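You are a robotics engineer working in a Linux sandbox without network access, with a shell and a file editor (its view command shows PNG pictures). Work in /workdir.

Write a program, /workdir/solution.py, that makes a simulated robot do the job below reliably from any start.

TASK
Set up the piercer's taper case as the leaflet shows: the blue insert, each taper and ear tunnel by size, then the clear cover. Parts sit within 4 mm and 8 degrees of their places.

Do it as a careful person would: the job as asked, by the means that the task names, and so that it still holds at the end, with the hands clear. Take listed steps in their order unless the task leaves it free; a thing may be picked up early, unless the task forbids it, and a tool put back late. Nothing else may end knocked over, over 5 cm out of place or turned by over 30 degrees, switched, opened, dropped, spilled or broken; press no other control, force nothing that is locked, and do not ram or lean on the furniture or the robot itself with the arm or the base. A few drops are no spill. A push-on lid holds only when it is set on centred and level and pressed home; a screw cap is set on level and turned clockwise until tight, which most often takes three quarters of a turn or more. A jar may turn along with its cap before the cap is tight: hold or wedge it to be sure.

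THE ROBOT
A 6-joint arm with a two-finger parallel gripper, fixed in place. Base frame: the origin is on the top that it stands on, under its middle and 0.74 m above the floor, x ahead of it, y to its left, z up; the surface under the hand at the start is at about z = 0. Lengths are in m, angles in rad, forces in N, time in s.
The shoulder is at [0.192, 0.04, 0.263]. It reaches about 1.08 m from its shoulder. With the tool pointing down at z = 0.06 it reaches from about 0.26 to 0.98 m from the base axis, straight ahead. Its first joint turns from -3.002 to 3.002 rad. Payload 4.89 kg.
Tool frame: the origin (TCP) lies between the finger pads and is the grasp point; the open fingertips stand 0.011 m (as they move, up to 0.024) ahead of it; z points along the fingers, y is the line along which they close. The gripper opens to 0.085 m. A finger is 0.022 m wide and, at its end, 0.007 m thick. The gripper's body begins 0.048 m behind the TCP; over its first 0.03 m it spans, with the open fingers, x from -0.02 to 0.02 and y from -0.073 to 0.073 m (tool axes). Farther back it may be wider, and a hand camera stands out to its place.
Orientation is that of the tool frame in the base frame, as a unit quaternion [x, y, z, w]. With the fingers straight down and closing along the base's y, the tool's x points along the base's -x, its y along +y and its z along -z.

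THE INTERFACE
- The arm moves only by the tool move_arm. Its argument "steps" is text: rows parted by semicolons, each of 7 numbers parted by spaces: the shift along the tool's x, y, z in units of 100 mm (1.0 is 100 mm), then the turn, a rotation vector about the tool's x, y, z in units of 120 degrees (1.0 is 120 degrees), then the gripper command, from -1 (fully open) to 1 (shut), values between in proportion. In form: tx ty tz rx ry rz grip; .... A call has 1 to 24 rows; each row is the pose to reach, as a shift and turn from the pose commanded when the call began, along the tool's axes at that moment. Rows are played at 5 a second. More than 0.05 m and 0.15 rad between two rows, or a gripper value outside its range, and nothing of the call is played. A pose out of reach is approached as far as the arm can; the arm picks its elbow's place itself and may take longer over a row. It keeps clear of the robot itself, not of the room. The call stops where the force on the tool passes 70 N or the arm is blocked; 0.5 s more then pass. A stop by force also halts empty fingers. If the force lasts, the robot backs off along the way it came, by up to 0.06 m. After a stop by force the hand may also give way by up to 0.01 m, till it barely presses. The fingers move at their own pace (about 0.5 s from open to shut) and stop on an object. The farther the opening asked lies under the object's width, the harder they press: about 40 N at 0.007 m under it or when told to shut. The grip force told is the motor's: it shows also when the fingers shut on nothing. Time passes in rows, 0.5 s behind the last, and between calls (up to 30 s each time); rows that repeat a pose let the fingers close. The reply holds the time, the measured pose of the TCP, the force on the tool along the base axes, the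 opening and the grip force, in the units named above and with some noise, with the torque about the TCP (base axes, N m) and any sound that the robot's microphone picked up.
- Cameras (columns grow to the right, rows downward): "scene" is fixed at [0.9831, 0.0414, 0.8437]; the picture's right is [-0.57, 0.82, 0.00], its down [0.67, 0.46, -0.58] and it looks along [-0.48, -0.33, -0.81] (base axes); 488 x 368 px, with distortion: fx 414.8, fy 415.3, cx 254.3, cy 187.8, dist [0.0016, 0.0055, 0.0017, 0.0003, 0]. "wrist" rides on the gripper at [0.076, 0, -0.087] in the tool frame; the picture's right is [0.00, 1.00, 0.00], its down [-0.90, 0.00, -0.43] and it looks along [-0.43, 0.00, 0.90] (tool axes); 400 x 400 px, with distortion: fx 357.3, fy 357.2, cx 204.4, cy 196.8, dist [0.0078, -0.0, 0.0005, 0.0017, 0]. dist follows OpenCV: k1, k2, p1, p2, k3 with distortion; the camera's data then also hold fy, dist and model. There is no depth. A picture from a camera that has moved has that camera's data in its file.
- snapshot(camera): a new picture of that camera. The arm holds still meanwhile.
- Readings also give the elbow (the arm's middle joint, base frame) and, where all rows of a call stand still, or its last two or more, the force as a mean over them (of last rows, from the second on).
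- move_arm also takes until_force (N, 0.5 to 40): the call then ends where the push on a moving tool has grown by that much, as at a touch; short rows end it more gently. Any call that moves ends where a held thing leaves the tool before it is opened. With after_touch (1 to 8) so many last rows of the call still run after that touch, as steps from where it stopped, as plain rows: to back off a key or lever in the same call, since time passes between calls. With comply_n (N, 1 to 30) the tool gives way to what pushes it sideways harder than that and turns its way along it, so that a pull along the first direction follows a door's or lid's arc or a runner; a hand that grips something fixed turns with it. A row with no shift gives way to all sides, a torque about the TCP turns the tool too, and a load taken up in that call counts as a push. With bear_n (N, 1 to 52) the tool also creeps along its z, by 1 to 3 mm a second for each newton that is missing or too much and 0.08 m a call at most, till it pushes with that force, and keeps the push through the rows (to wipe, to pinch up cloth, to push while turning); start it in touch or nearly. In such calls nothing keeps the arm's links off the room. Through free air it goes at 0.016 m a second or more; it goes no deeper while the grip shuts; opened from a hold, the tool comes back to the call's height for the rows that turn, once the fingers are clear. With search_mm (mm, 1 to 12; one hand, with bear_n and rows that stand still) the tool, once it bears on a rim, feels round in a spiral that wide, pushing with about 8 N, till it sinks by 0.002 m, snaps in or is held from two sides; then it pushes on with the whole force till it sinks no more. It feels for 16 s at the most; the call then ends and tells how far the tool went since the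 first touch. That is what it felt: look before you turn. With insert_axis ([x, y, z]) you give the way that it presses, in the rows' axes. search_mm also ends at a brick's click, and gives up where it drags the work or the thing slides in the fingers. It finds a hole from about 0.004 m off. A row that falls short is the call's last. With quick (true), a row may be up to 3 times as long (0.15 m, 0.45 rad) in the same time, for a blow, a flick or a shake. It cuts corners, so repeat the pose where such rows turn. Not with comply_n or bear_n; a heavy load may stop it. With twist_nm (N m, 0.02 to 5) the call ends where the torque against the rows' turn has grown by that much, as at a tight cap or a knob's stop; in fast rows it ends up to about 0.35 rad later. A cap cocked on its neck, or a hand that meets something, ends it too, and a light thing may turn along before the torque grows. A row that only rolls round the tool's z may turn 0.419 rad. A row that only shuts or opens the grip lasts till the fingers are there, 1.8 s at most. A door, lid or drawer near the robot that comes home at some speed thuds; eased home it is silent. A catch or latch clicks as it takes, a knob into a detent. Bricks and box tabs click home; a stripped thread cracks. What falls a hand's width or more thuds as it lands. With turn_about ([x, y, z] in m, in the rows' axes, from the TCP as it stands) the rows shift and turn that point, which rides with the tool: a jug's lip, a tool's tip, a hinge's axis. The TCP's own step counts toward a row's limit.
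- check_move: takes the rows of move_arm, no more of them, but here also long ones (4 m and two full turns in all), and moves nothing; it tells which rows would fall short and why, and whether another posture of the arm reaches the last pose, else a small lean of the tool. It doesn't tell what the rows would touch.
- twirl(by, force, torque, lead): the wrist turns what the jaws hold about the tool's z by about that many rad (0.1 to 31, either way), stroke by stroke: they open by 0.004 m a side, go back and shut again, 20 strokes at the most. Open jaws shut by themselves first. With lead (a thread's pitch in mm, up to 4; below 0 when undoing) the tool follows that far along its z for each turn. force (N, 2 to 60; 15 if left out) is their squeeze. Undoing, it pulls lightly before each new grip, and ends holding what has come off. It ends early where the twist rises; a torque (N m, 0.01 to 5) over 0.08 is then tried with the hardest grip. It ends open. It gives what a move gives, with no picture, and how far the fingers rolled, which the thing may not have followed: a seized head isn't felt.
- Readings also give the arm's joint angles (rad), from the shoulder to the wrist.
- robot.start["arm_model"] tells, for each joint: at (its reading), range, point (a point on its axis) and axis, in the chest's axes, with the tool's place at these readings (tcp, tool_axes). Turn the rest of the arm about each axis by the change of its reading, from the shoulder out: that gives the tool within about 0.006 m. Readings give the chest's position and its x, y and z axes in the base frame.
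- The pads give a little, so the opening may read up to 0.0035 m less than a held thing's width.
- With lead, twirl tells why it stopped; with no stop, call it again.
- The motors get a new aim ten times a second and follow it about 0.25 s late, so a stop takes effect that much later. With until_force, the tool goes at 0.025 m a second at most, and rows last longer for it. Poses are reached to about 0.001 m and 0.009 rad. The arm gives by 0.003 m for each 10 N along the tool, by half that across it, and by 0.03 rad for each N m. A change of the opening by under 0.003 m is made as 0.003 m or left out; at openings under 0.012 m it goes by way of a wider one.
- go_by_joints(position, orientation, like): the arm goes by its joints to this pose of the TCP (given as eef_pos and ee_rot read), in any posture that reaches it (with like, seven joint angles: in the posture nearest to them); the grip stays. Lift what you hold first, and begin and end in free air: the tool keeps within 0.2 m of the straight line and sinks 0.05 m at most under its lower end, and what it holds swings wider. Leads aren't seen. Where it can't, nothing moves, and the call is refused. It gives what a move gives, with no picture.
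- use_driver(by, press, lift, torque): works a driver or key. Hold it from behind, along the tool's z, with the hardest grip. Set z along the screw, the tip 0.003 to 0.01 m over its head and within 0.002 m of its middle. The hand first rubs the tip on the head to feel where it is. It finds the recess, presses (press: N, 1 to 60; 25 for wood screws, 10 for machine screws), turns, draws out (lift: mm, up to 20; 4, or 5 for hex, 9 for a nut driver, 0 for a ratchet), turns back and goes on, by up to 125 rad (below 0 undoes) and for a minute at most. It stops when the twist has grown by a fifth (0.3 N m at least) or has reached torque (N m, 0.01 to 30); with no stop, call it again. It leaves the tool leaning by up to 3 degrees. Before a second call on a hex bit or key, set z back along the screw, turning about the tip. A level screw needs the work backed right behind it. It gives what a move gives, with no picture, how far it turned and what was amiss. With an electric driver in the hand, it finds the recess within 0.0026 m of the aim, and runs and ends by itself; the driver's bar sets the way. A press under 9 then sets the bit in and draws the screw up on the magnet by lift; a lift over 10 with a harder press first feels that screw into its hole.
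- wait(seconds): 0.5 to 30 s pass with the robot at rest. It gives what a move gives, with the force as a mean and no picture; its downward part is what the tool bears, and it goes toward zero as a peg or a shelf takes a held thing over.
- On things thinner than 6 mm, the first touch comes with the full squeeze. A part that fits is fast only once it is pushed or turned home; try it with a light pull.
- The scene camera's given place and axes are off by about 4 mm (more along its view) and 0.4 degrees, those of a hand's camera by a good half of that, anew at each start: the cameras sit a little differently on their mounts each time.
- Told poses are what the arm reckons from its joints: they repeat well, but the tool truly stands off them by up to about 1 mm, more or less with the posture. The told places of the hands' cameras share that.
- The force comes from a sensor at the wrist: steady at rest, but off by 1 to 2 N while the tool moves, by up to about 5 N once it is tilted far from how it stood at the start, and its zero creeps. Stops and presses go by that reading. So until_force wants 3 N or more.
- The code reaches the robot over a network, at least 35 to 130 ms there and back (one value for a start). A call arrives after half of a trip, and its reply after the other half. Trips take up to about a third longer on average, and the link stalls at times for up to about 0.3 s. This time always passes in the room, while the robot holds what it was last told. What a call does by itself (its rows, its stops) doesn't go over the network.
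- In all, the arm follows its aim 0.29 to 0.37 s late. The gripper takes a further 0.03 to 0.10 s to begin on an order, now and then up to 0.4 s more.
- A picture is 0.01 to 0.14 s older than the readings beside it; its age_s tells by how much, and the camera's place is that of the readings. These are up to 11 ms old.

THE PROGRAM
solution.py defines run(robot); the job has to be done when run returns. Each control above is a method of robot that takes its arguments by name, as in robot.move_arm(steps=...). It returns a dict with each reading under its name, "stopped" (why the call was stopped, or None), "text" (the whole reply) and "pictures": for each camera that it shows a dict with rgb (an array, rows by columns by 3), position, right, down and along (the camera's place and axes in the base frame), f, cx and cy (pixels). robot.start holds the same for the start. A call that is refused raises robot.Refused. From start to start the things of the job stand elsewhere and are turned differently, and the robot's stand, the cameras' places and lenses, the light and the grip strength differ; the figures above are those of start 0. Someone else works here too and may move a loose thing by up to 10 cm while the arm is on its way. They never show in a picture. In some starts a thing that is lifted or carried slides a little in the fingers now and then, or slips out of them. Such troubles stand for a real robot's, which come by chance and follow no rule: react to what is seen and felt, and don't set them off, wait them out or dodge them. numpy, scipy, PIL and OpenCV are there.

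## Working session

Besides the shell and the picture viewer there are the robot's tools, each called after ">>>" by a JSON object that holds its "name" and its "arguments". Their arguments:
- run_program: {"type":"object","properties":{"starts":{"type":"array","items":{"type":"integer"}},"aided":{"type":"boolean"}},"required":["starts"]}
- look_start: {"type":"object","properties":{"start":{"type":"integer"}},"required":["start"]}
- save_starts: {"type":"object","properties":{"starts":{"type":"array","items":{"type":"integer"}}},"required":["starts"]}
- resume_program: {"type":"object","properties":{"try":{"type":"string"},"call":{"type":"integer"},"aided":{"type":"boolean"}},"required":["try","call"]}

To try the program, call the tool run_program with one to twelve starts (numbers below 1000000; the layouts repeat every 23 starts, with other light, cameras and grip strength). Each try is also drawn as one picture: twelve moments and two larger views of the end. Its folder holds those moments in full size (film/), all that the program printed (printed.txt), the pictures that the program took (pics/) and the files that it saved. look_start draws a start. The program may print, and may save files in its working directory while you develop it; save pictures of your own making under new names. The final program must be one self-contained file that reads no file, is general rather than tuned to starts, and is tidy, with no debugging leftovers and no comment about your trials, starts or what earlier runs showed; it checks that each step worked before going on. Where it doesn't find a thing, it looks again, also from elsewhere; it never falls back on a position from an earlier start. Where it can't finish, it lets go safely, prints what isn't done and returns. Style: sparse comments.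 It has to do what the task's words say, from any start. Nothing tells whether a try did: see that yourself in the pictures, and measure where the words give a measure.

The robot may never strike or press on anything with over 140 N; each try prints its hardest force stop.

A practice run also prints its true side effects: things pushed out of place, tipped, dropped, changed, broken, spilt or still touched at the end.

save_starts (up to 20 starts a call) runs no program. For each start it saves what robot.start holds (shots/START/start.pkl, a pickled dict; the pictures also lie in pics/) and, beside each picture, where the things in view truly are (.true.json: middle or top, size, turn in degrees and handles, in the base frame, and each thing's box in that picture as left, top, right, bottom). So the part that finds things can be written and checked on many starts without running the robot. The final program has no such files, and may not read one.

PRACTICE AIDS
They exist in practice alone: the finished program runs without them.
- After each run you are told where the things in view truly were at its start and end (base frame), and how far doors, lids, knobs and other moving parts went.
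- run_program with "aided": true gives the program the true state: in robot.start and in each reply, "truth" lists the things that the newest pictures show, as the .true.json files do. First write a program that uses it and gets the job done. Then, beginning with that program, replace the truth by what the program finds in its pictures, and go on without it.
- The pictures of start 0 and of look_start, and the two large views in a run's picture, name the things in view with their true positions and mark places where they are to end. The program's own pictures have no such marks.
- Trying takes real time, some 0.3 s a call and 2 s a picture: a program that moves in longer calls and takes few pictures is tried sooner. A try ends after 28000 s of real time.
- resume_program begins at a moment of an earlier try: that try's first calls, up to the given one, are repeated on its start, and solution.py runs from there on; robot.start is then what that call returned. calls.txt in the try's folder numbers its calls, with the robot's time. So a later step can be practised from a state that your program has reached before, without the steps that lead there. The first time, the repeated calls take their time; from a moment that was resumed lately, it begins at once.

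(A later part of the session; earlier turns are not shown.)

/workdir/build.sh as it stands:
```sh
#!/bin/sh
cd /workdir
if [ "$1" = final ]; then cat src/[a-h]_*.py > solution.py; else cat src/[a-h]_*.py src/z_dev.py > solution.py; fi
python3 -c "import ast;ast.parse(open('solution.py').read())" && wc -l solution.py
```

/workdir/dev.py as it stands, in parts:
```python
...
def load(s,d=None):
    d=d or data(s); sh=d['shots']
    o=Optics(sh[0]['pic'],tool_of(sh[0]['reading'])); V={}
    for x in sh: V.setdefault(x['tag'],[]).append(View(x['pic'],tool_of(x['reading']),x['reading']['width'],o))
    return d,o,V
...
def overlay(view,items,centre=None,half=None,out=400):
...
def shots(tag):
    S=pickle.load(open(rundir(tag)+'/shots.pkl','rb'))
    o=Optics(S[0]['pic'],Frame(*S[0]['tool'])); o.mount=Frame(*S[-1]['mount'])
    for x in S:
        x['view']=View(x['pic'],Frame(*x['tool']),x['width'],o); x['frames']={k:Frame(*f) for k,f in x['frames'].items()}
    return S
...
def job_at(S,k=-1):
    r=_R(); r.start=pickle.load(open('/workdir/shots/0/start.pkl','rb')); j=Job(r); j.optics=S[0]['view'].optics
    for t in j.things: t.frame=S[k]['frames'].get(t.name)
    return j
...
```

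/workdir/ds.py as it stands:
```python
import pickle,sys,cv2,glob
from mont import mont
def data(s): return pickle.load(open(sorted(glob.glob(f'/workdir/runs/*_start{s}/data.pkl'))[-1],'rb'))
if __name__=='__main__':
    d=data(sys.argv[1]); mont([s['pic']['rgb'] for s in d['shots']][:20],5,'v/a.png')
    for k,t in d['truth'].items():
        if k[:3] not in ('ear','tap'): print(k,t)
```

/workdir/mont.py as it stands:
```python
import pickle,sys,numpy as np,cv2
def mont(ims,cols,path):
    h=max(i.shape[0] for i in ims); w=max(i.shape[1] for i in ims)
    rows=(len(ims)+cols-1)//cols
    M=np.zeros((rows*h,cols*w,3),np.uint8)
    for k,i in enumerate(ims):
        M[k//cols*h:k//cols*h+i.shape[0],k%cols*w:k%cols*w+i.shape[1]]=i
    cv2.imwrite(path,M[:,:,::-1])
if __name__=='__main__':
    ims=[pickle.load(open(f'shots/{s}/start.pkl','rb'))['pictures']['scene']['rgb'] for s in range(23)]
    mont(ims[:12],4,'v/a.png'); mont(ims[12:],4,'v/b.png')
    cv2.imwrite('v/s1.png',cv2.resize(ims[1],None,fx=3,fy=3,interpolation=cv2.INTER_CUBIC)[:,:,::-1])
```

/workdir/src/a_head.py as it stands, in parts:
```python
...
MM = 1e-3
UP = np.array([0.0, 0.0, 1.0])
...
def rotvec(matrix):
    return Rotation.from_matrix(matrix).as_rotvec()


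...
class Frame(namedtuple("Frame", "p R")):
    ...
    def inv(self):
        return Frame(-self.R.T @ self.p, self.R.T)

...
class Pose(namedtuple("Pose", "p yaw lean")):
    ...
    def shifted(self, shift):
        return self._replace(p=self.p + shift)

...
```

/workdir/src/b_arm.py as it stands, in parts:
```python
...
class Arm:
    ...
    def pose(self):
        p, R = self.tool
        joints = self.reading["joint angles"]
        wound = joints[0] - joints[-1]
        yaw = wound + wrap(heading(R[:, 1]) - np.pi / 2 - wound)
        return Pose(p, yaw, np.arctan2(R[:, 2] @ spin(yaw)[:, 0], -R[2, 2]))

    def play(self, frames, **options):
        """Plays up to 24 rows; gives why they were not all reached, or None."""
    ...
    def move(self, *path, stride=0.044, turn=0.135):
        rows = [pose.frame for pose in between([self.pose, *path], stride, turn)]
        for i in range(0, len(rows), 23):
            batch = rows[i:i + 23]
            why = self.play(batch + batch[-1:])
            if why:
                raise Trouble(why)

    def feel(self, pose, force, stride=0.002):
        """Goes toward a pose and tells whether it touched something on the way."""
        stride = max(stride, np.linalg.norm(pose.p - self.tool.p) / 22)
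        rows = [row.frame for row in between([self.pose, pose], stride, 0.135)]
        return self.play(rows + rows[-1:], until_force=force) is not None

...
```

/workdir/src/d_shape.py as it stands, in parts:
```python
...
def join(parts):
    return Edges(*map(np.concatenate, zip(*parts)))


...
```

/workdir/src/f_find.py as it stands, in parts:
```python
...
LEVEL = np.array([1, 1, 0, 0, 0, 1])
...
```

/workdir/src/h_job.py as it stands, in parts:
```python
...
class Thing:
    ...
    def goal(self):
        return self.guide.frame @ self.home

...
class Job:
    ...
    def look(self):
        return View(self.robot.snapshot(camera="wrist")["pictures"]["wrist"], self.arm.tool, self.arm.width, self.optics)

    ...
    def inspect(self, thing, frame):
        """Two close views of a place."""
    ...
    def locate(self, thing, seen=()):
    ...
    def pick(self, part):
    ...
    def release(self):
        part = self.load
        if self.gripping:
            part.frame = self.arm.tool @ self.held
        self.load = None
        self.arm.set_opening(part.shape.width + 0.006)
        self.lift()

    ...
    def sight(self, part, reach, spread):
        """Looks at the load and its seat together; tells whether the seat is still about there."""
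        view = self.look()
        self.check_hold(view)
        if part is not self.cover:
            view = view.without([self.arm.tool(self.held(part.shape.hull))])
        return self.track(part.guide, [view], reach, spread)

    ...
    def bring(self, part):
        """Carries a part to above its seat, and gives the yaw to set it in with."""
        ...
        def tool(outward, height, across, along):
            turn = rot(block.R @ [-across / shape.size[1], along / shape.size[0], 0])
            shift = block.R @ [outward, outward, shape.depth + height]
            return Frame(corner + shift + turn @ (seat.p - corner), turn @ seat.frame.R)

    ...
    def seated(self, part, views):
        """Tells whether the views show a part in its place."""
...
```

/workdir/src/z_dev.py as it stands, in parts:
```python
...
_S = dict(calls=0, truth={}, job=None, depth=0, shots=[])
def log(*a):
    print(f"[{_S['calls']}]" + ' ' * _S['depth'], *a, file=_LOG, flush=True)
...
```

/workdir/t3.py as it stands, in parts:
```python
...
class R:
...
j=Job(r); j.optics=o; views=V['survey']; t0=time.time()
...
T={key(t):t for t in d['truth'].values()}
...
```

View /workdir/m.png

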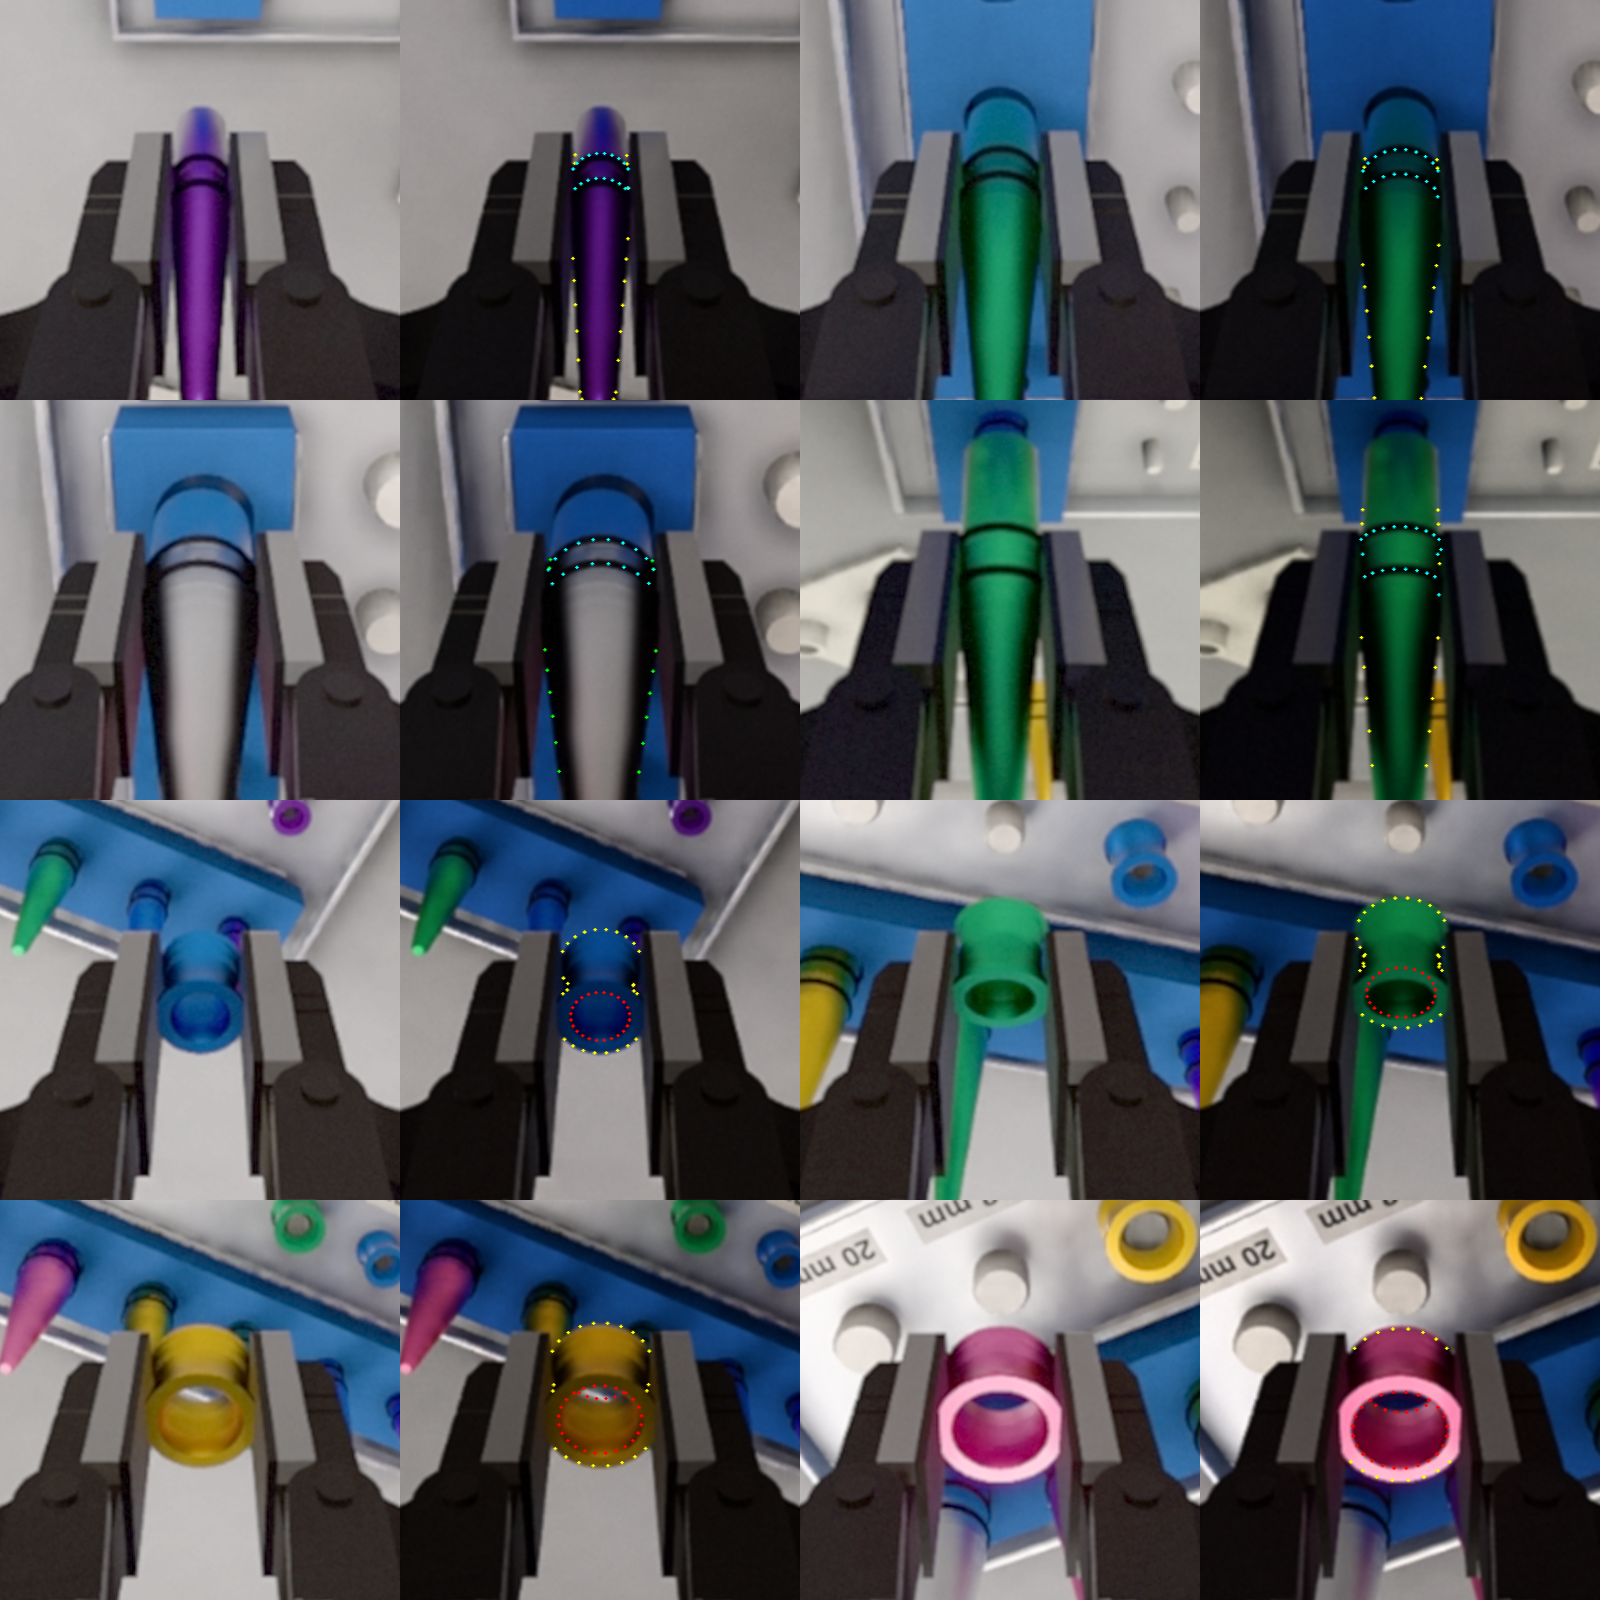

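```bash
cd /workdir && sed -n '/install 14 mm ear/,/hold q/p;/install 18 mm ear/,/hold q/p;/install 10 mm ear/,/hold q/p' runs/012_start1/log.txt | cut -c1-170; sed -n '/install 14 mm taper/,/hold q/p' runs/012_start2/log.txt | cut -c1-170
```

```text
[218] install 10 mm ear tunnel t=359.9 cpu=40
[222]   settle 10 mm ear tunnel q 0.71 (340.6,-169.6,14.0) tilt 0 err [-0.4 -0.6  0. ] true tilt 0
[222]  located 10 mm ear tunnel (340.6,-169.6,14.0) tilt 0 err [-0.4 -0.6  0. ] true tilt 0
[222]  pick 10 mm ear tunnel t=365.9 cpu=40
[222]   chose (341.7,-169.3,32.4) yaw -165 lean 5 gap 21.1
[225]   track 10 mm ear tunnel True q 0.61 (341.2,-169.4,14.0) tilt 0 err [ 0.2 -0.4  0. ] true tilt 0
[227]   feel False off [-0.1  0.4 -0.7] mrad [-0.9  2.4  1. ] F [1.0, -0.6, -0.1] T [0.1, 0.11, -0.01]
[228]   opening 5.7 -> 13.1 28.9
[229]  place 10 mm ear tunnel t=376.4 cpu=40
[229]   chose (660.4,-133.3,29.9) yaw -161 lean 5 gap 6.6
[231]   hold q 0.48 [-0.5 -0.  25.8] lean 5.0 w 13.1 (657.8,-133.3,138.1) tilt 0 err [-1.2 -0.3 -1.9] true tilt 0
[297] install 14 mm ear tunnel t=475.6 cpu=48
[301]   settle 14 mm ear tunnel q 0.72 (280.8,-166.5,12.9) tilt 11 err [-1.2 -0.5 -1.1] true tilt 0
[301]  located 14 mm ear tunnel (280.8,-166.5,12.9) tilt 11 err [-1.2 -0.5 -1.1] true tilt 0
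[301]  pick 14 mm ear tunnel t=481.7 cpu=48
[301]   chose (285.0,-165.1,34.6) yaw -162 lean 20 gap 22.1
[304]   track 14 mm ear tunnel True q 0.39 (280.4,-167.0,12.9) tilt 11 err [-1.6 -1.  -1.1] true tilt 0
[306]   feel False off [-0.2 -0.4  0.6] mrad [3.9 1.5 4.7] F [0.4, -2.3, -0.4] T [0.31, 0.03, -0.12]
[307]   opening 9.7 -> 17.3 40.9
[308]  place 14 mm ear tunnel t=491.9 cpu=48
[308]   chose (637.9,-71.4,34.8) yaw -146 lean 9 gap 5.0
[310]   hold q 0.40 [ 4.4  0.1 30.4] lean 9.3 w 17.3 (637.1,-70.8,137.9) tilt 0 err [-0.9 -0.8 -1.1] true tilt 11
[420] install 18 mm ear tunnel t=659.0 cpu=63
[424]   settle 18 mm ear tunnel q 0.62 (422.4,-175.2,11.2) tilt 23 err [ 0.4 -0.2  0.2] true tilt 21
[424]  located 18 mm ear tunnel (422.4,-175.2,11.2) tilt 23 err [ 0.4 -0.2  0.2] true tilt 21
[424]  pick 18 mm ear tunnel t=664.6 cpu=63
[424]   chose (422.4,-175.2,30.4) yaw -76 lean 0 gap 20.4
[427]   track 18 mm ear tunnel True q 0.55 (422.8,-175.5,11.2) tilt 23 err [ 0.8 -0.5  0.2] true tilt 21
[429]   feel False off [ 0.  -0.3 -0.5] mrad [-0.5 -7.2  0.8] F [0.6, -1.6, 0.6] T [0.21, 0.06, 0.01]
[430]   opening 13.7 -> 21.2 39.9
[431]  chose (541.0,-260.6,31.3) yaw -30 lean -2 gap 0.3
[434]  feel False off [0.1 0.1 0.4] mrad [-1.8  2.7  2.7] F [-0.2, -1.6, 0.1] T [0.23, -0.06, -0.02]
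[435]  TRUTH 18 mm ear tunnel moved [0.54, -0.26, 0.013] -> [0.535, -0.256, 0.008] tilt 0
[435]  opening 27.7 -> 28.1 0.1
[436]  released
[440]   settle 18 mm ear tunnel q 0.74 (535.1,-256.5,8.0) tilt 0 err [ 0.1 -0.5  0. ] true tilt 0
[440]  located 18 mm ear tunnel (535.1,-256.5,8.0) tilt 0 err [ 0.1 -0.5  0. ] true tilt 0
[440]  pick 18 mm ear tunnel t=698.8 cpu=71
[440]   chose (535.1,-256.5,25.3) yaw -30 lean 0 gap 15.3
[443]   track 18 mm ear tunnel True q 0.64 (535.7,-256.7,8.0) tilt 0 err [ 0.7 -0.7  0. ] true tilt 0
[445]   feel False off [-0.1 -0.  -0.4] mrad [0.  0.  2.2] F [0.4, -1.3, 0.4] T [0.21, 0.01, 0.01]
[446]   opening 13.7 -> 20.7 40.3
[447]  place 18 mm ear tunnel t=709.8 cpu=71
[447]   chose (615.7,-4.1,28.9) yaw -186 lean 0 gap 0.5
[449]   hold q 0.39 [-1.9 -0.  24.8] lean -0.2 w 20.5 (614.4,-4.8,136.5) tilt 0 err [-2.6  0.2 -2.5] true tilt 0
[118] install 14 mm taper t=212.7 cpu=35
[123]   settle 14 mm taper q 0.42 (1014.9,-245.8,43.4) tilt 0 err [-0.1 -0.8 -0.6] true tilt 0
[123]  located 14 mm taper (1014.9,-245.8,43.4) tilt 0 err [-0.1 -0.8 -0.6] true tilt 0
[123]  pick 14 mm taper t=225.0 cpu=36
[123]   chose (1011.6,-240.2,49.8) yaw -60 lean 30 gap 7.2
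[126]   track 14 mm taper True q 0.56 (1015.3,-246.7,43.4) tilt 0 err [ 0.3 -1.7 -0.6] true tilt 0
[128]   feel False off [-0.   0.   0.1] mrad [-6.8 -1.1 -2.2] F [1.1, -0.1, 0.5] T [0.06, 0.16, -0.04]
[129]   opening 7.7 -> 15.7 31.6
[130]  place 14 mm taper t=237.2 cpu=36
[130]   chose (706.1,-220.9,47.9) yaw 0 lean 30 gap 16.2
[132]   hold q 0.46 [15.9 -0.1 41.2] lean 30.4 w 15.7 (713.5,-219.5,172.0) tilt 0 err [ 2.5 -0.5  0. ] true tilt 0
```

```bash
cd /workdir && cat > body.py <<'E'
part=j.insert; shape=part.shape; yaw=a.pose.yaw
j.sight(part,2*MM,LEVEL*(1,1,0,0,0,.3))
def st(tag):
    r=a.reading; own=part.goal.inv()@a.tool@j.held; j.look(); t=_S['truth']
    log(tag,r['time'],f'rel {own.p*1e3} mrad {rotvec(own.R)*1e3}','F',r['contact_force'],'T',r['wrist_torque'],t['insert']['centre'],t['insert']['foot_top_z'],t['case']['centre'], r['text'].split('time:')[0])
seat=j.seat(yaw)
a.move(seat.shifted(.008*UP)); a.feel(seat,4); st('feel')
down=list(a.tool.R.T@-UP)
a.play([a.tool]*5,bear_n=40,insert_axis=down); st('press')
a.play([a.tool]*10,bear_n=40,insert_axis=down); st('press')
a.play([a.tool]*5,bear_n=2,insert_axis=down); st('ease')
a.play([a.tool]*5,bear_n=2,insert_axis=down); st('ease')
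j.release(); j.look(); log(_S['truth']['insert'])
j.insert.frame=j.insert.goal
part=j.cover
j.locate(part); j.pick(part); yaw=j.bring(part); shape=part.shape
def st(tag):
    r=a.reading; own=part.goal.inv()@a.tool@j.held; j.look(); t=_S['truth']
    log(tag,r['time'],f'rel {own.p*1e3} mrad {rotvec(own.R)*1e3}','F',r['contact_force'],'T',r['wrist_torque'],t['cover']['centre'],t['cover']['foot_top_z'],t['case']['centre'])
for h in (.035,.006):
    a.move(j.seat(yaw,shape.depth+h)); j.sight(part,2*MM,LEVEL*(1,1,0,0,0,.3))
for dx,dy in ((0,0),(1,0),(-1,0),(0,1),(0,-1),(2,0),(-2,0),(0,2),(0,-2),(0,0)):
    seat=j.seat(yaw).shifted(part.goal.R@[dx,dy,0]*MM)
    a.move(seat.shifted(.014*UP)); a.feel(seat,4); st((dx,dy))
a.play([a.tool]*8,bear_n=10); st('press10')
a.play([a.tool]*8,bear_n=20); st('press20')
a.play([a.tool]*8,bear_n=40); st('press40')
a.play([a.tool]*8,bear_n=2); st('ease')
j.release(); j.seated(part,j.inspect(part,part.goal))
E
python3 mkresume.py 012_start1 56 body.py
```

```text
1459 solution.py
resume 012_start1 at 55
```

>>> {"name": "resume_program", "arguments": {"try": "012_start1", "call": 55, "aided": true}}

```text
start 1: the program ran to its end; ended at 202 s after 76 calls; force stops 0; side effects: none; picture: runs/014_start1/film.png
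truly, at the start (base frame, m): taper case middle [0.609, -0.06, 0.007], turned 108.0 degrees; taper insert middle [0.621, -0.286, 0.008], turned -169.0 degrees; taper middle [0.812, -0.14, 0.041], turned -179.0 degrees; ear tunnel middle [0.341, -0.169, 0.014], turned -160.0 degrees; taper middle [0.758, -0.199, 0.042], turned -179.0 degrees; ear tunnel middle [0.419, -0.096, 0.007], turned 103.0 degrees; taper middle [0.869, -0.196, 0.044], turned -179.0 degrees; ear tunnel middle [0.282, -0.166, 0.014], turned 156.0 degrees; taper middle [0.868, -0.138, 0.045], turned -179.0 degrees; ear tunnel middle [0.313, -0.227, 0.009], turned -168.0 degrees; taper middle [0.814, -0.198, 0.047], turned -179.0 degrees; ear tunnel middle [0.422, -0.175, 0.011], turned -67.0 degrees; taper middle [0.742, -0.052, 0.042], turned -178.0 degrees; ear tunnel middle [0.417, 0.065, 0.008], turned 105.0 degrees; case cover middle [0.332, -0.328, 0.058], turned 166.0 degrees
truly, at the end (base frame, m): taper case middle [0.608, -0.059, 0.007], turned 108.0 degrees; taper insert middle [0.588, -0.066, 0.012], turned 108.0 degrees; taper middle [0.812, -0.14, 0.041], turned -179.0 degrees; ear tunnel middle [0.341, -0.169, 0.014], turned -160.0 degrees; taper middle [0.758, -0.199, 0.042], turned -179.0 degrees; ear tunnel middle [0.419, -0.096, 0.007], turned 103.0 degrees; taper middle [0.869, -0.196, 0.044], turned -179.0 degrees; ear tunnel middle [0.282, -0.166, 0.014], turned 156.0 degrees; taper middle [0.868, -0.138, 0.045], turned -179.0 degrees; ear tunnel middle [0.313, -0.227, 0.009], turned -168.0 degrees; taper middle [0.814, -0.198, 0.047], turned -179.0 degrees; ear tunnel middle [0.422, -0.175, 0.011], turned -67.0 degrees; taper middle [0.742, -0.052, 0.042], turned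 -178.0 degrees; ear tunnel middle [0.417, 0.065, 0.008], turned 105.0 degrees; case cover middle [0.608, -0.059, 0.066], turned 108.0 degrees; drip board middle [0.332, -0.144, 0.003], turned -160.0 degrees
```

```bash
cd /workdir && cat runs/014_start1/log.txt | grep -v "feel " | cut -c1-230
```

```text
[56] hold q 0.79 [-0.3 -0.  29.7] lean -0.1 w 38.0 (588.5,-67.0,22.2) yaw 108.4 tilt 0.1 err [ 0.5 -1.  -0.8] true yaw 108.0 tilt 0
[56] track case True q 0.75 (609.5,-60.0,7.0) yaw 108.4 tilt 0.0 err [ 0.5  0.  -0. ] true yaw 108.0 tilt 0
[61] press 121.1 rel [-0.6 -0.5 -0.5] mrad [-1.6  0.7  0.6] F [-7.1, 1.6, 36.2] T [0.19, 0.37, -0.03] [0.589, -0.066, 0.012] [0.004, 0.019] [0.609, -0.06, 0.007] 
[63] press 124.0 rel [-0.6 -0.5 -0.6] mrad [-1.6  0.7  2.2] F [-7.9, 1.5, 38.7] T [0.24, 0.38, 0.08] [0.589, -0.066, 0.012] [0.004, 0.019] [0.609, -0.06, 0.007] 
[65] ease 125.8 rel [-0.2 -0.1 -0.6] mrad [-1.6  0.7  0.6] F [2.9, -2.4, -1.2] T [0.19, 0.12, -0.02] [0.588, -0.066, 0.012] [0.004, 0.019] [0.609, -0.06, 0.007] 
[67] ease 127.7 rel [-0.3 -0.  -0.6] mrad [0.  1.9 0.6] F [-1.0, -1.5, 3.9] T [0.43, 0.11, 0.12] [0.588, -0.066, 0.012] [0.004, 0.019] [0.609, -0.06, 0.007] 
[68] opening 44.0 -> 44.4 0.1
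[69] released
[70] {'name': 'taper insert', 'centre': [0.588, -0.066, 0.012], 'size': [0.214, 0.038, 0.015], 'yaw': 108.0, 'tilt': 0, 'foot_top_z': [0.004, 0.019]}
[74]  settle cover q 0.59 (332.4,-328.4,58.0) yaw 166.2 tilt 0.0 err [ 0.4 -0.4  0. ] true yaw 166.0 tilt 0
[74] located cover (332.4,-328.4,58.0) yaw 166.2 tilt 0.0 err [ 0.4 -0.4  0. ] true yaw 166.0 tilt 0
[74] pick cover t=136.9 cpu=1
[74]  chose (332.4,-328.4,125.0) yaw -14 lean 0 gap 114.5
[77]  track cover True q 0.50 (332.9,-328.6,58.0) yaw 166.2 tilt 0.0 err [ 0.9 -0.6  0. ] true yaw 166.0 tilt 0
[80]  opening 8.0 -> 16.1 34.0
[81] chose (609.4,-59.7,129.1) yaw -72 lean 0 gap 118.3
[83] hold q 0.63 [ -1.2   0.1 125.2] lean -1.0 w 16.1 (609.8,-61.1,185.7) yaw 108.1 tilt 1.2 err [-0.2 -1.1  3.7] true yaw 108.0 tilt 0
[83] track case True q 0.73 (608.2,-59.3,7.0) yaw 108.3 tilt 0.0 err [-0.8  0.7 -0. ] true yaw 108.0 tilt 0
[85] hold q 0.62 [ -1.6   0.1 125.2] lean -1.2 w 16.1 (608.5,-60.2,106.8) yaw 108.5 tilt 0.6 err [ 0.5 -1.2  2.8] true yaw 108.0 tilt 1
[85] track case True q 0.75 (608.4,-59.6,7.0) yaw 108.3 tilt 0.0 err [-0.6  0.4 -0. ] true yaw 108.0 tilt 0
[87] hold q 0.63 [ -2.    0.1 125.2] lean -1.4 w 16.1 (608.6,-59.7,78.4) yaw 108.0 tilt 0.1 err [ 0.6 -0.7  3.4] true yaw 108.0 tilt 2
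[87] track case True q 0.72 (608.7,-59.5,7.0) yaw 108.3 tilt 0.0 err [-0.3  0.5 -0. ] true yaw 108.0 tilt 0
[90] (0, 0) 156.3 rel [-0.7 -0.   7.3] mrad [-1.8 -4.5  2.3] F [0.6, -1.8, -2.2] T [0.12, 0.01, 0.05] [0.608, -0.059, 0.066] [0.004, 0.128] [0.609, -0.06, 0.007]
[93] (1, 0) 159.3 rel [-0.3  0.5  9.4] mrad [ 0.9 12.3  5.1] F [1.3, -1.9, -4.0] T [0.03, 0.02, 0.05] [0.608, -0.058, 0.068] [0.008, 0.129] [0.609, -0.059, 0.007]
[96] (-1, 0) 162.6 rel [-0.3 -0.1  7.1] mrad [-3.3 -5.6 -7.8] F [0.3, -1.1, -2.4] T [0.03, 0.06, -0.01] [0.608, -0.059, 0.066] [0.004, 0.128] [0.608, -0.059, 0.007]
[99] (0, 1) 165.5 rel [-0.2  0.7  7.9] mrad [1.9 0.7 2.3] F [1.2, -1.6, -2.3] T [0.16, 0.03, 0.04] [0.608, -0.058, 0.067] [0.005, 0.128] [0.608, -0.059, 0.007]
[102] (0, -1) 168.6 rel [ 0.  -1.1  7.9] mrad [-5.3  0.4  2.2] F [1.1, -1.5, -2.2] T [0.11, 0.13, 0.0] [0.609, -0.058, 0.067] [0.005, 0.128] [0.608, -0.059, 0.007]
[105] (2, 0) 171.4 rel [ 0.9 -0.2 10.4] mrad [ 1.7  7.9 -0.5] F [1.5, -1.3, -3.2] T [0.15, 0.16, 0.02] [0.608, -0.057, 0.069] [0.009, 0.13] [0.608, -0.059, 0.007]
[108] (-2, 0) 174.9 rel [-2.8 -0.   4.9] mrad [-1.6  5.5  0.6] F [0.2, -1.4, -1.4] T [-0.04, -0.13, -0.03] [0.609, -0.061, 0.064] [0.004, 0.124] [0.608, -0.059, 0.007]
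[111] (0, 2) 178.2 rel [0.4 1.1 7.4] mrad [-2.2 -7.3 -0.5] F [0.2, -1.0, -1.7] T [0.26, 0.03, 0.01] [0.607, -0.059, 0.066] [0.004, 0.128] [0.608, -0.059, 0.007]
[114] (0, -2) 180.8 rel [-1.1 -2.2 12.3] mrad [ 1.  12.3  0.7] F [0.6, -0.5, -2.4] T [0.0, -0.07, 0.03] [0.611, -0.058, 0.071] [0.012, 0.13] [0.608, -0.059, 0.007]
[117] (0, 0) 183.8 rel [0.9 0.4 8.3] mrad [-3.3 -5.6 -0.6] F [0.7, -1.6, -2.4] T [0.25, 0.09, 0.0] [0.608, -0.058, 0.067] [0.006, 0.129] [0.608, -0.059, 0.007]
[119] press10 186.3 rel [0.7 0.2 7.3] mrad [  0.2 -10.5  -0.5] F [1.5, -2.1, 6.4] T [0.52, 0.25, -0.01] [0.608, -0.058, 0.066] [0.004, 0.128] [0.608, -0.059, 0.007]
[121] press20 188.8 rel [ 0.2 -0.3  7.2] mrad [-3.3 -5.6 -0.6] F [-1.9, 0.0, 16.5] T [0.36, 0.14, 0.01] [0.608, -0.058, 0.066] [0.004, 0.128] [0.608, -0.059, 0.007]
[123] press40 191.2 rel [-0.4 -0.3  7.2] mrad [-2.4 -0.1 -0.5] F [-8.7, -0.9, 36.4] T [0.37, 0.42, -0.01] [0.608, -0.058, 0.066] [0.004, 0.128] [0.608, -0.059, 0.007]
[125] ease 193.7 rel [-0.2  0.3  7.4] mrad [-0.8  1.1 -0.5] F [0.5, -3.6, -1.3] T [0.15, 0.03, 0.03] [0.608, -0.058, 0.066] [0.004, 0.128] [0.608, -0.059, 0.007]
[126] opening 22.0 -> 21.6 0.1
[127] released
[131] track case True q 0.67 (608.0,-58.6,7.0) yaw 108.2 tilt 0.0 err [ 0.   0.4 -0. ] true yaw 108.0 tilt 0
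[131]  settle cover q 0.71 (608.1,-59.4,62.0) yaw 108.0 tilt 0.0 err [ 0.1 -0.4 -4. ] true yaw 108.0 tilt 2
[131] seated cover True q 0.73 (608.1,-59.4,62.0) yaw 108.0 tilt 0.0 err [ 0.1 -0.4 -4. ] true yaw 108.0 tilt 2 off [-0.8  0.2  0. ]
[131] end 201.4 cpu=2
```

```bash
cd /workdir && cat > t13.py <<'E'
from dev import *
X=shots('014_start1'); ims=[]
for x in X:
    if x['call'] in (77,83,87,129,131,72):
        j=job_at(X); v=x['view']; fr=v.tool@Frame(*x['held']) if x['load'] else x['frames']['cover'] if x['call']<100 else j.cover.goal
        ims.append(overlay(v,[(j.cover.shape,fr)],out=600))
mont(ims,3,'m.png')
d=pickle.load(open('/workdir/runs/007_start0/data.pkl','rb'))
for x in d['shots']:
    if 'cover' in x['tag']: print(x['tag'],x['reading']['eef_pos'],[ (t['centre'],t['foot_top_z'],t['tilt'],t['yaw']) for t in x['truth'] if t['name'] in('case cover',)])
E
python3 t13.py
```

```text
coverside [0.2699, -0.2741, 0.1591] [([0.269, -0.367, 0.058], [0.0, 0.116], 0, 179.0)]
covertop [0.2705, -0.3714, 0.1982] [([0.269, -0.367, 0.058], [0.0, 0.116], 0, 179.0)]
cover open [0.269, -0.367, 0.1275] [([0.269, -0.367, 0.058], [0.0, 0.116], 0, 179.0)]
cover shut [0.269, -0.367, 0.1277] [([0.27, -0.367, 0.058], [0.0, 0.116], 0, 179.0)]
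cover lifted [0.2692, -0.3676, 0.2584] [([0.269, -0.367, 0.189], [0.13, 0.247], 0, 180.0)]
cover high [0.5671, -0.2055, 0.2598] [([0.567, -0.205, 0.19], [0.132, 0.248], 0, 175.0)]
cover hover [0.5671, -0.2055, 0.1446] [([0.568, -0.205, 0.075], [0.017, 0.133], 0, 175.0)]
cover in [0.5664, -0.2034, 0.1361] [([0.567, -0.2, 0.067], [0.006, 0.128], 3, 175.0)]
```

View /workdir/m.png

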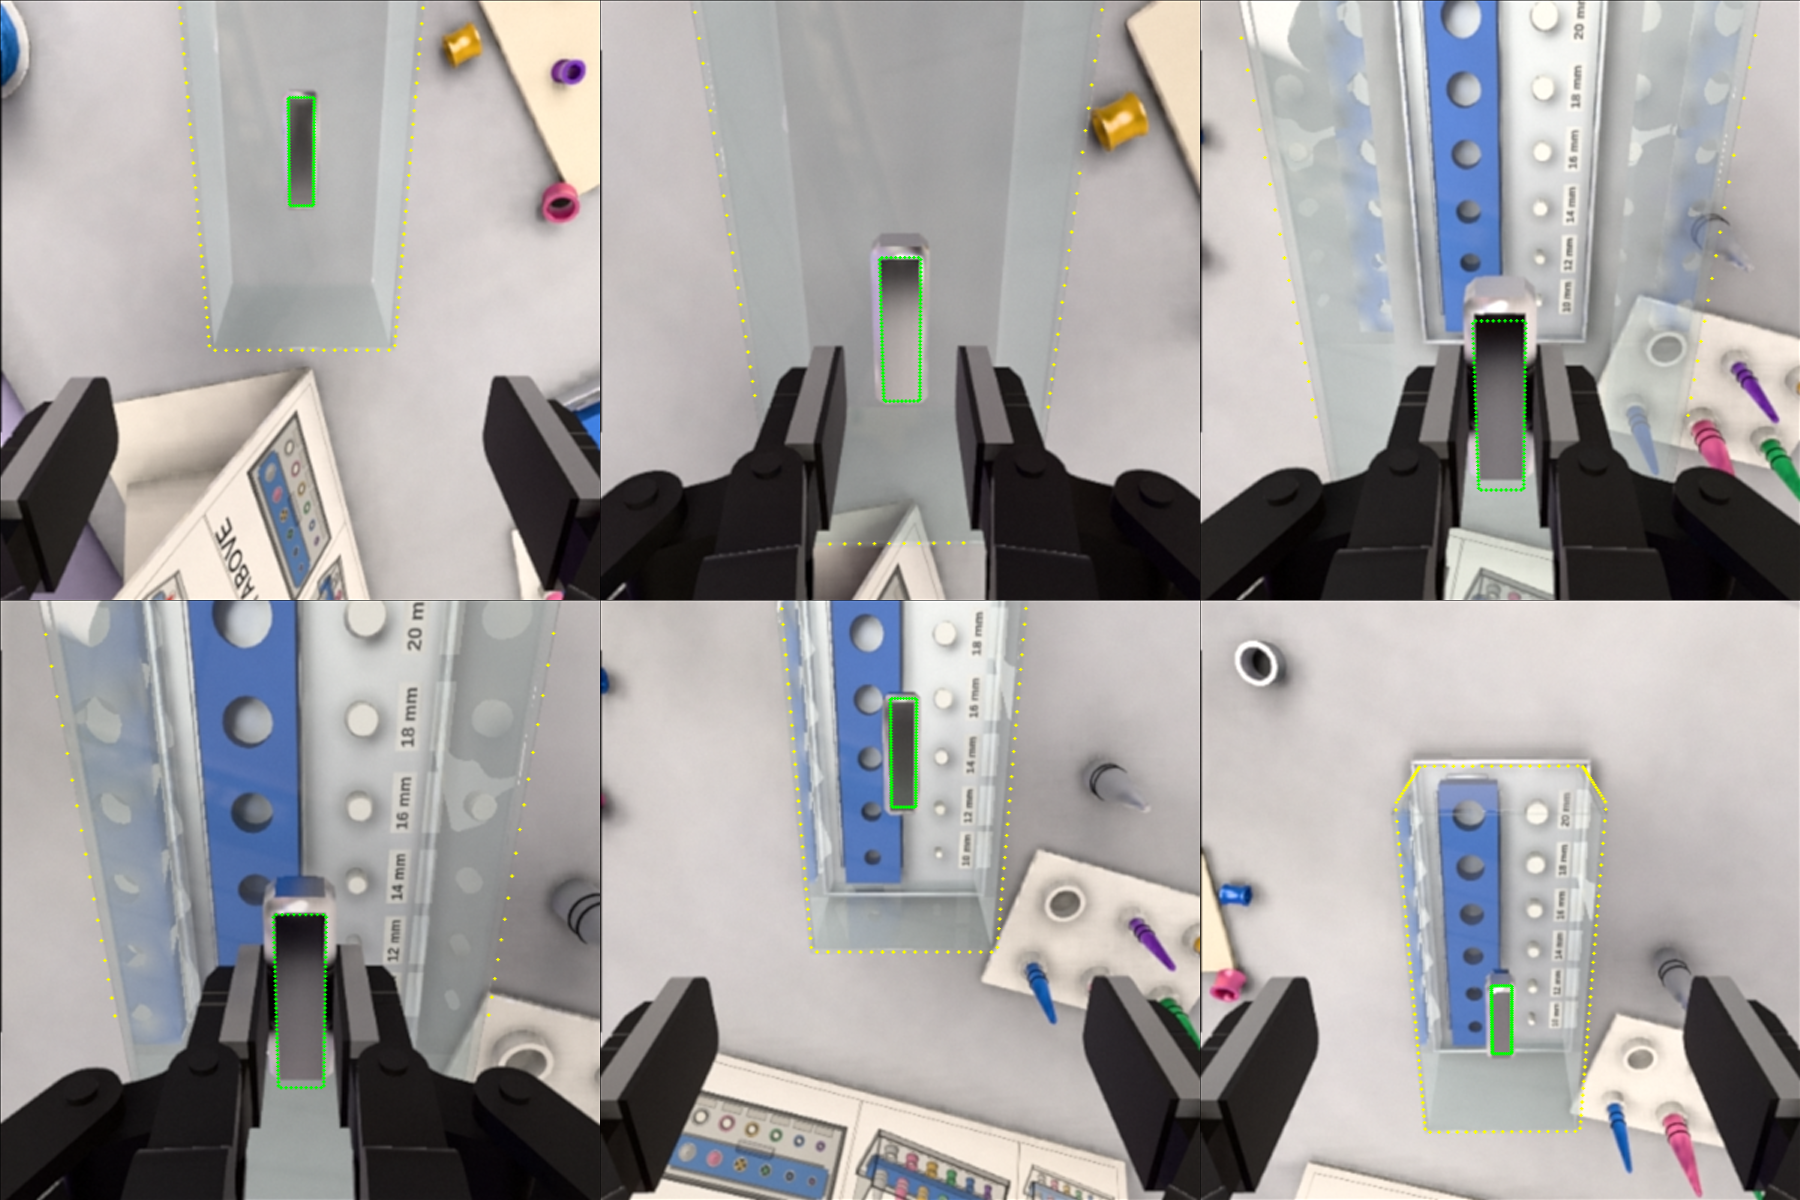

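```bash
cd /workdir && cat > slides.py <<'E'
from dev import *
import re
# true in-hand centre over the carry, against the one at the grip
for d in sorted(sum((glob.glob(f'runs/{t}*') for t in sys.argv[1:]),[])):
    S=pickle.load(open(d+'/shots.pkl','rb')); last=None; out=[]
    for x in S:
        if not x['load']: last=None; continue
        t=x['truth'].get(x['load']); 
        if not t: continue
        tool=Frame(*x['tool']); c=tool.inv()(np.array(t['centre']))*1e3
        held=Frame(*x['held']); e=held(t['size'][2]/2*UP)*1e3
        if last is None: ref=e; out.append(f"\n  [{x['call']}] {x['load']:17s} lean {np.degrees(np.arccos(-tool.R[2,2])):.0f}")
        dlt=c-ref
        if last is None or np.abs(dlt-last).max()>1.5: out.append(f" | {dlt[0]:.1f} {dlt[2]:.1f} t{t['tilt']}"); last=dlt
    print(d,''.join(out))
E
python3 slides.py 012 014
```

```text
runs/012_start0 
  [52] insert            lean 0 | 0.5 0.4 t0
  [81] 10 mm taper       lean 0 | 0.6 0.3 t0
  [106] 12 mm taper       lean 2 | 0.7 0.4 t1
  [131] 14 mm taper       lean 0 | -0.6 0.5 t0
  [156] 16 mm taper       lean 0 | 0.2 -0.6 t0
  [181] 18 mm taper       lean 0 | 0.4 0.6 t0
  [206] 20 mm taper       lean 1 | 0.2 0.2 t0
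  [231] 10 mm ear tunnel  lean 0 | -0.3 0.3 t0
  [256] 12 mm ear tunnel  lean 0 | -0.2 -0.2 t0
runs/012_start1 
  [52] insert            lean 0 | 1.2 0.4 t0
  [81] 10 mm taper       lean 0 | -0.0 0.0 t1
  [106] 12 mm taper       lean 1 | 1.1 -0.3 t1
  [131] 14 mm taper       lean 0 | 0.8 0.6 t0
  [156] 16 mm taper       lean 1 | 0.4 0.3 t0
  [181] 18 mm taper       lean 0 | 0.8 0.1 t0
  [206] 20 mm taper       lean 0 | 0.6 0.6 t0
  [231] 10 mm ear tunnel  lean 5 | -0.6 -2.1 t0
  [281] 12 mm ear tunnel  lean 0 | 0.4 -0.2 t0
  [310] 14 mm ear tunnel  lean 9 | 0.5 -1.3 t11 | 0.4 -3.7 t8
  [363] 14 mm ear tunnel  lean 0 | 0.5 0.3 t0
  [408] 16 mm ear tunnel  lean 0 | 0.6 0.3 t180
  [449] 18 mm ear tunnel  lean 0 | 0.9 -2.6 t0
  [562] 20 mm ear tunnel  lean 0 | 0.1 0.0 t0
runs/012_start2 
  [52] insert            lean 0 | 0.4 -0.1 t0
  [81] 10 mm taper       lean 0 | 0.9 -0.1 t0
  [106] 12 mm taper       lean 5 | 0.3 -0.2 t0
  [132] 14 mm taper       lean 30 | 1.9 -0.8 t0
  [161] 16 mm taper       lean 10 | -0.1 -0.2 t0
runs/012_start9 
  [51] insert            lean 1 | -0.2 -0.5 t0
  [80] 10 mm taper       lean 1 | 0.5 -0.8 t1
  [105] 12 mm taper       lean 0 | 0.3 0.1 t0
  [131] 14 mm taper       lean 6 | 0.5 -0.4 t0
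  [156] 16 mm taper       lean 5 | 0.1 -0.5 t0
runs/014_start1 
  [56] insert            lean 0 | 1.1 -0.6 t0
  [83] cover             lean 0 | 0.9 3.8 t0
```

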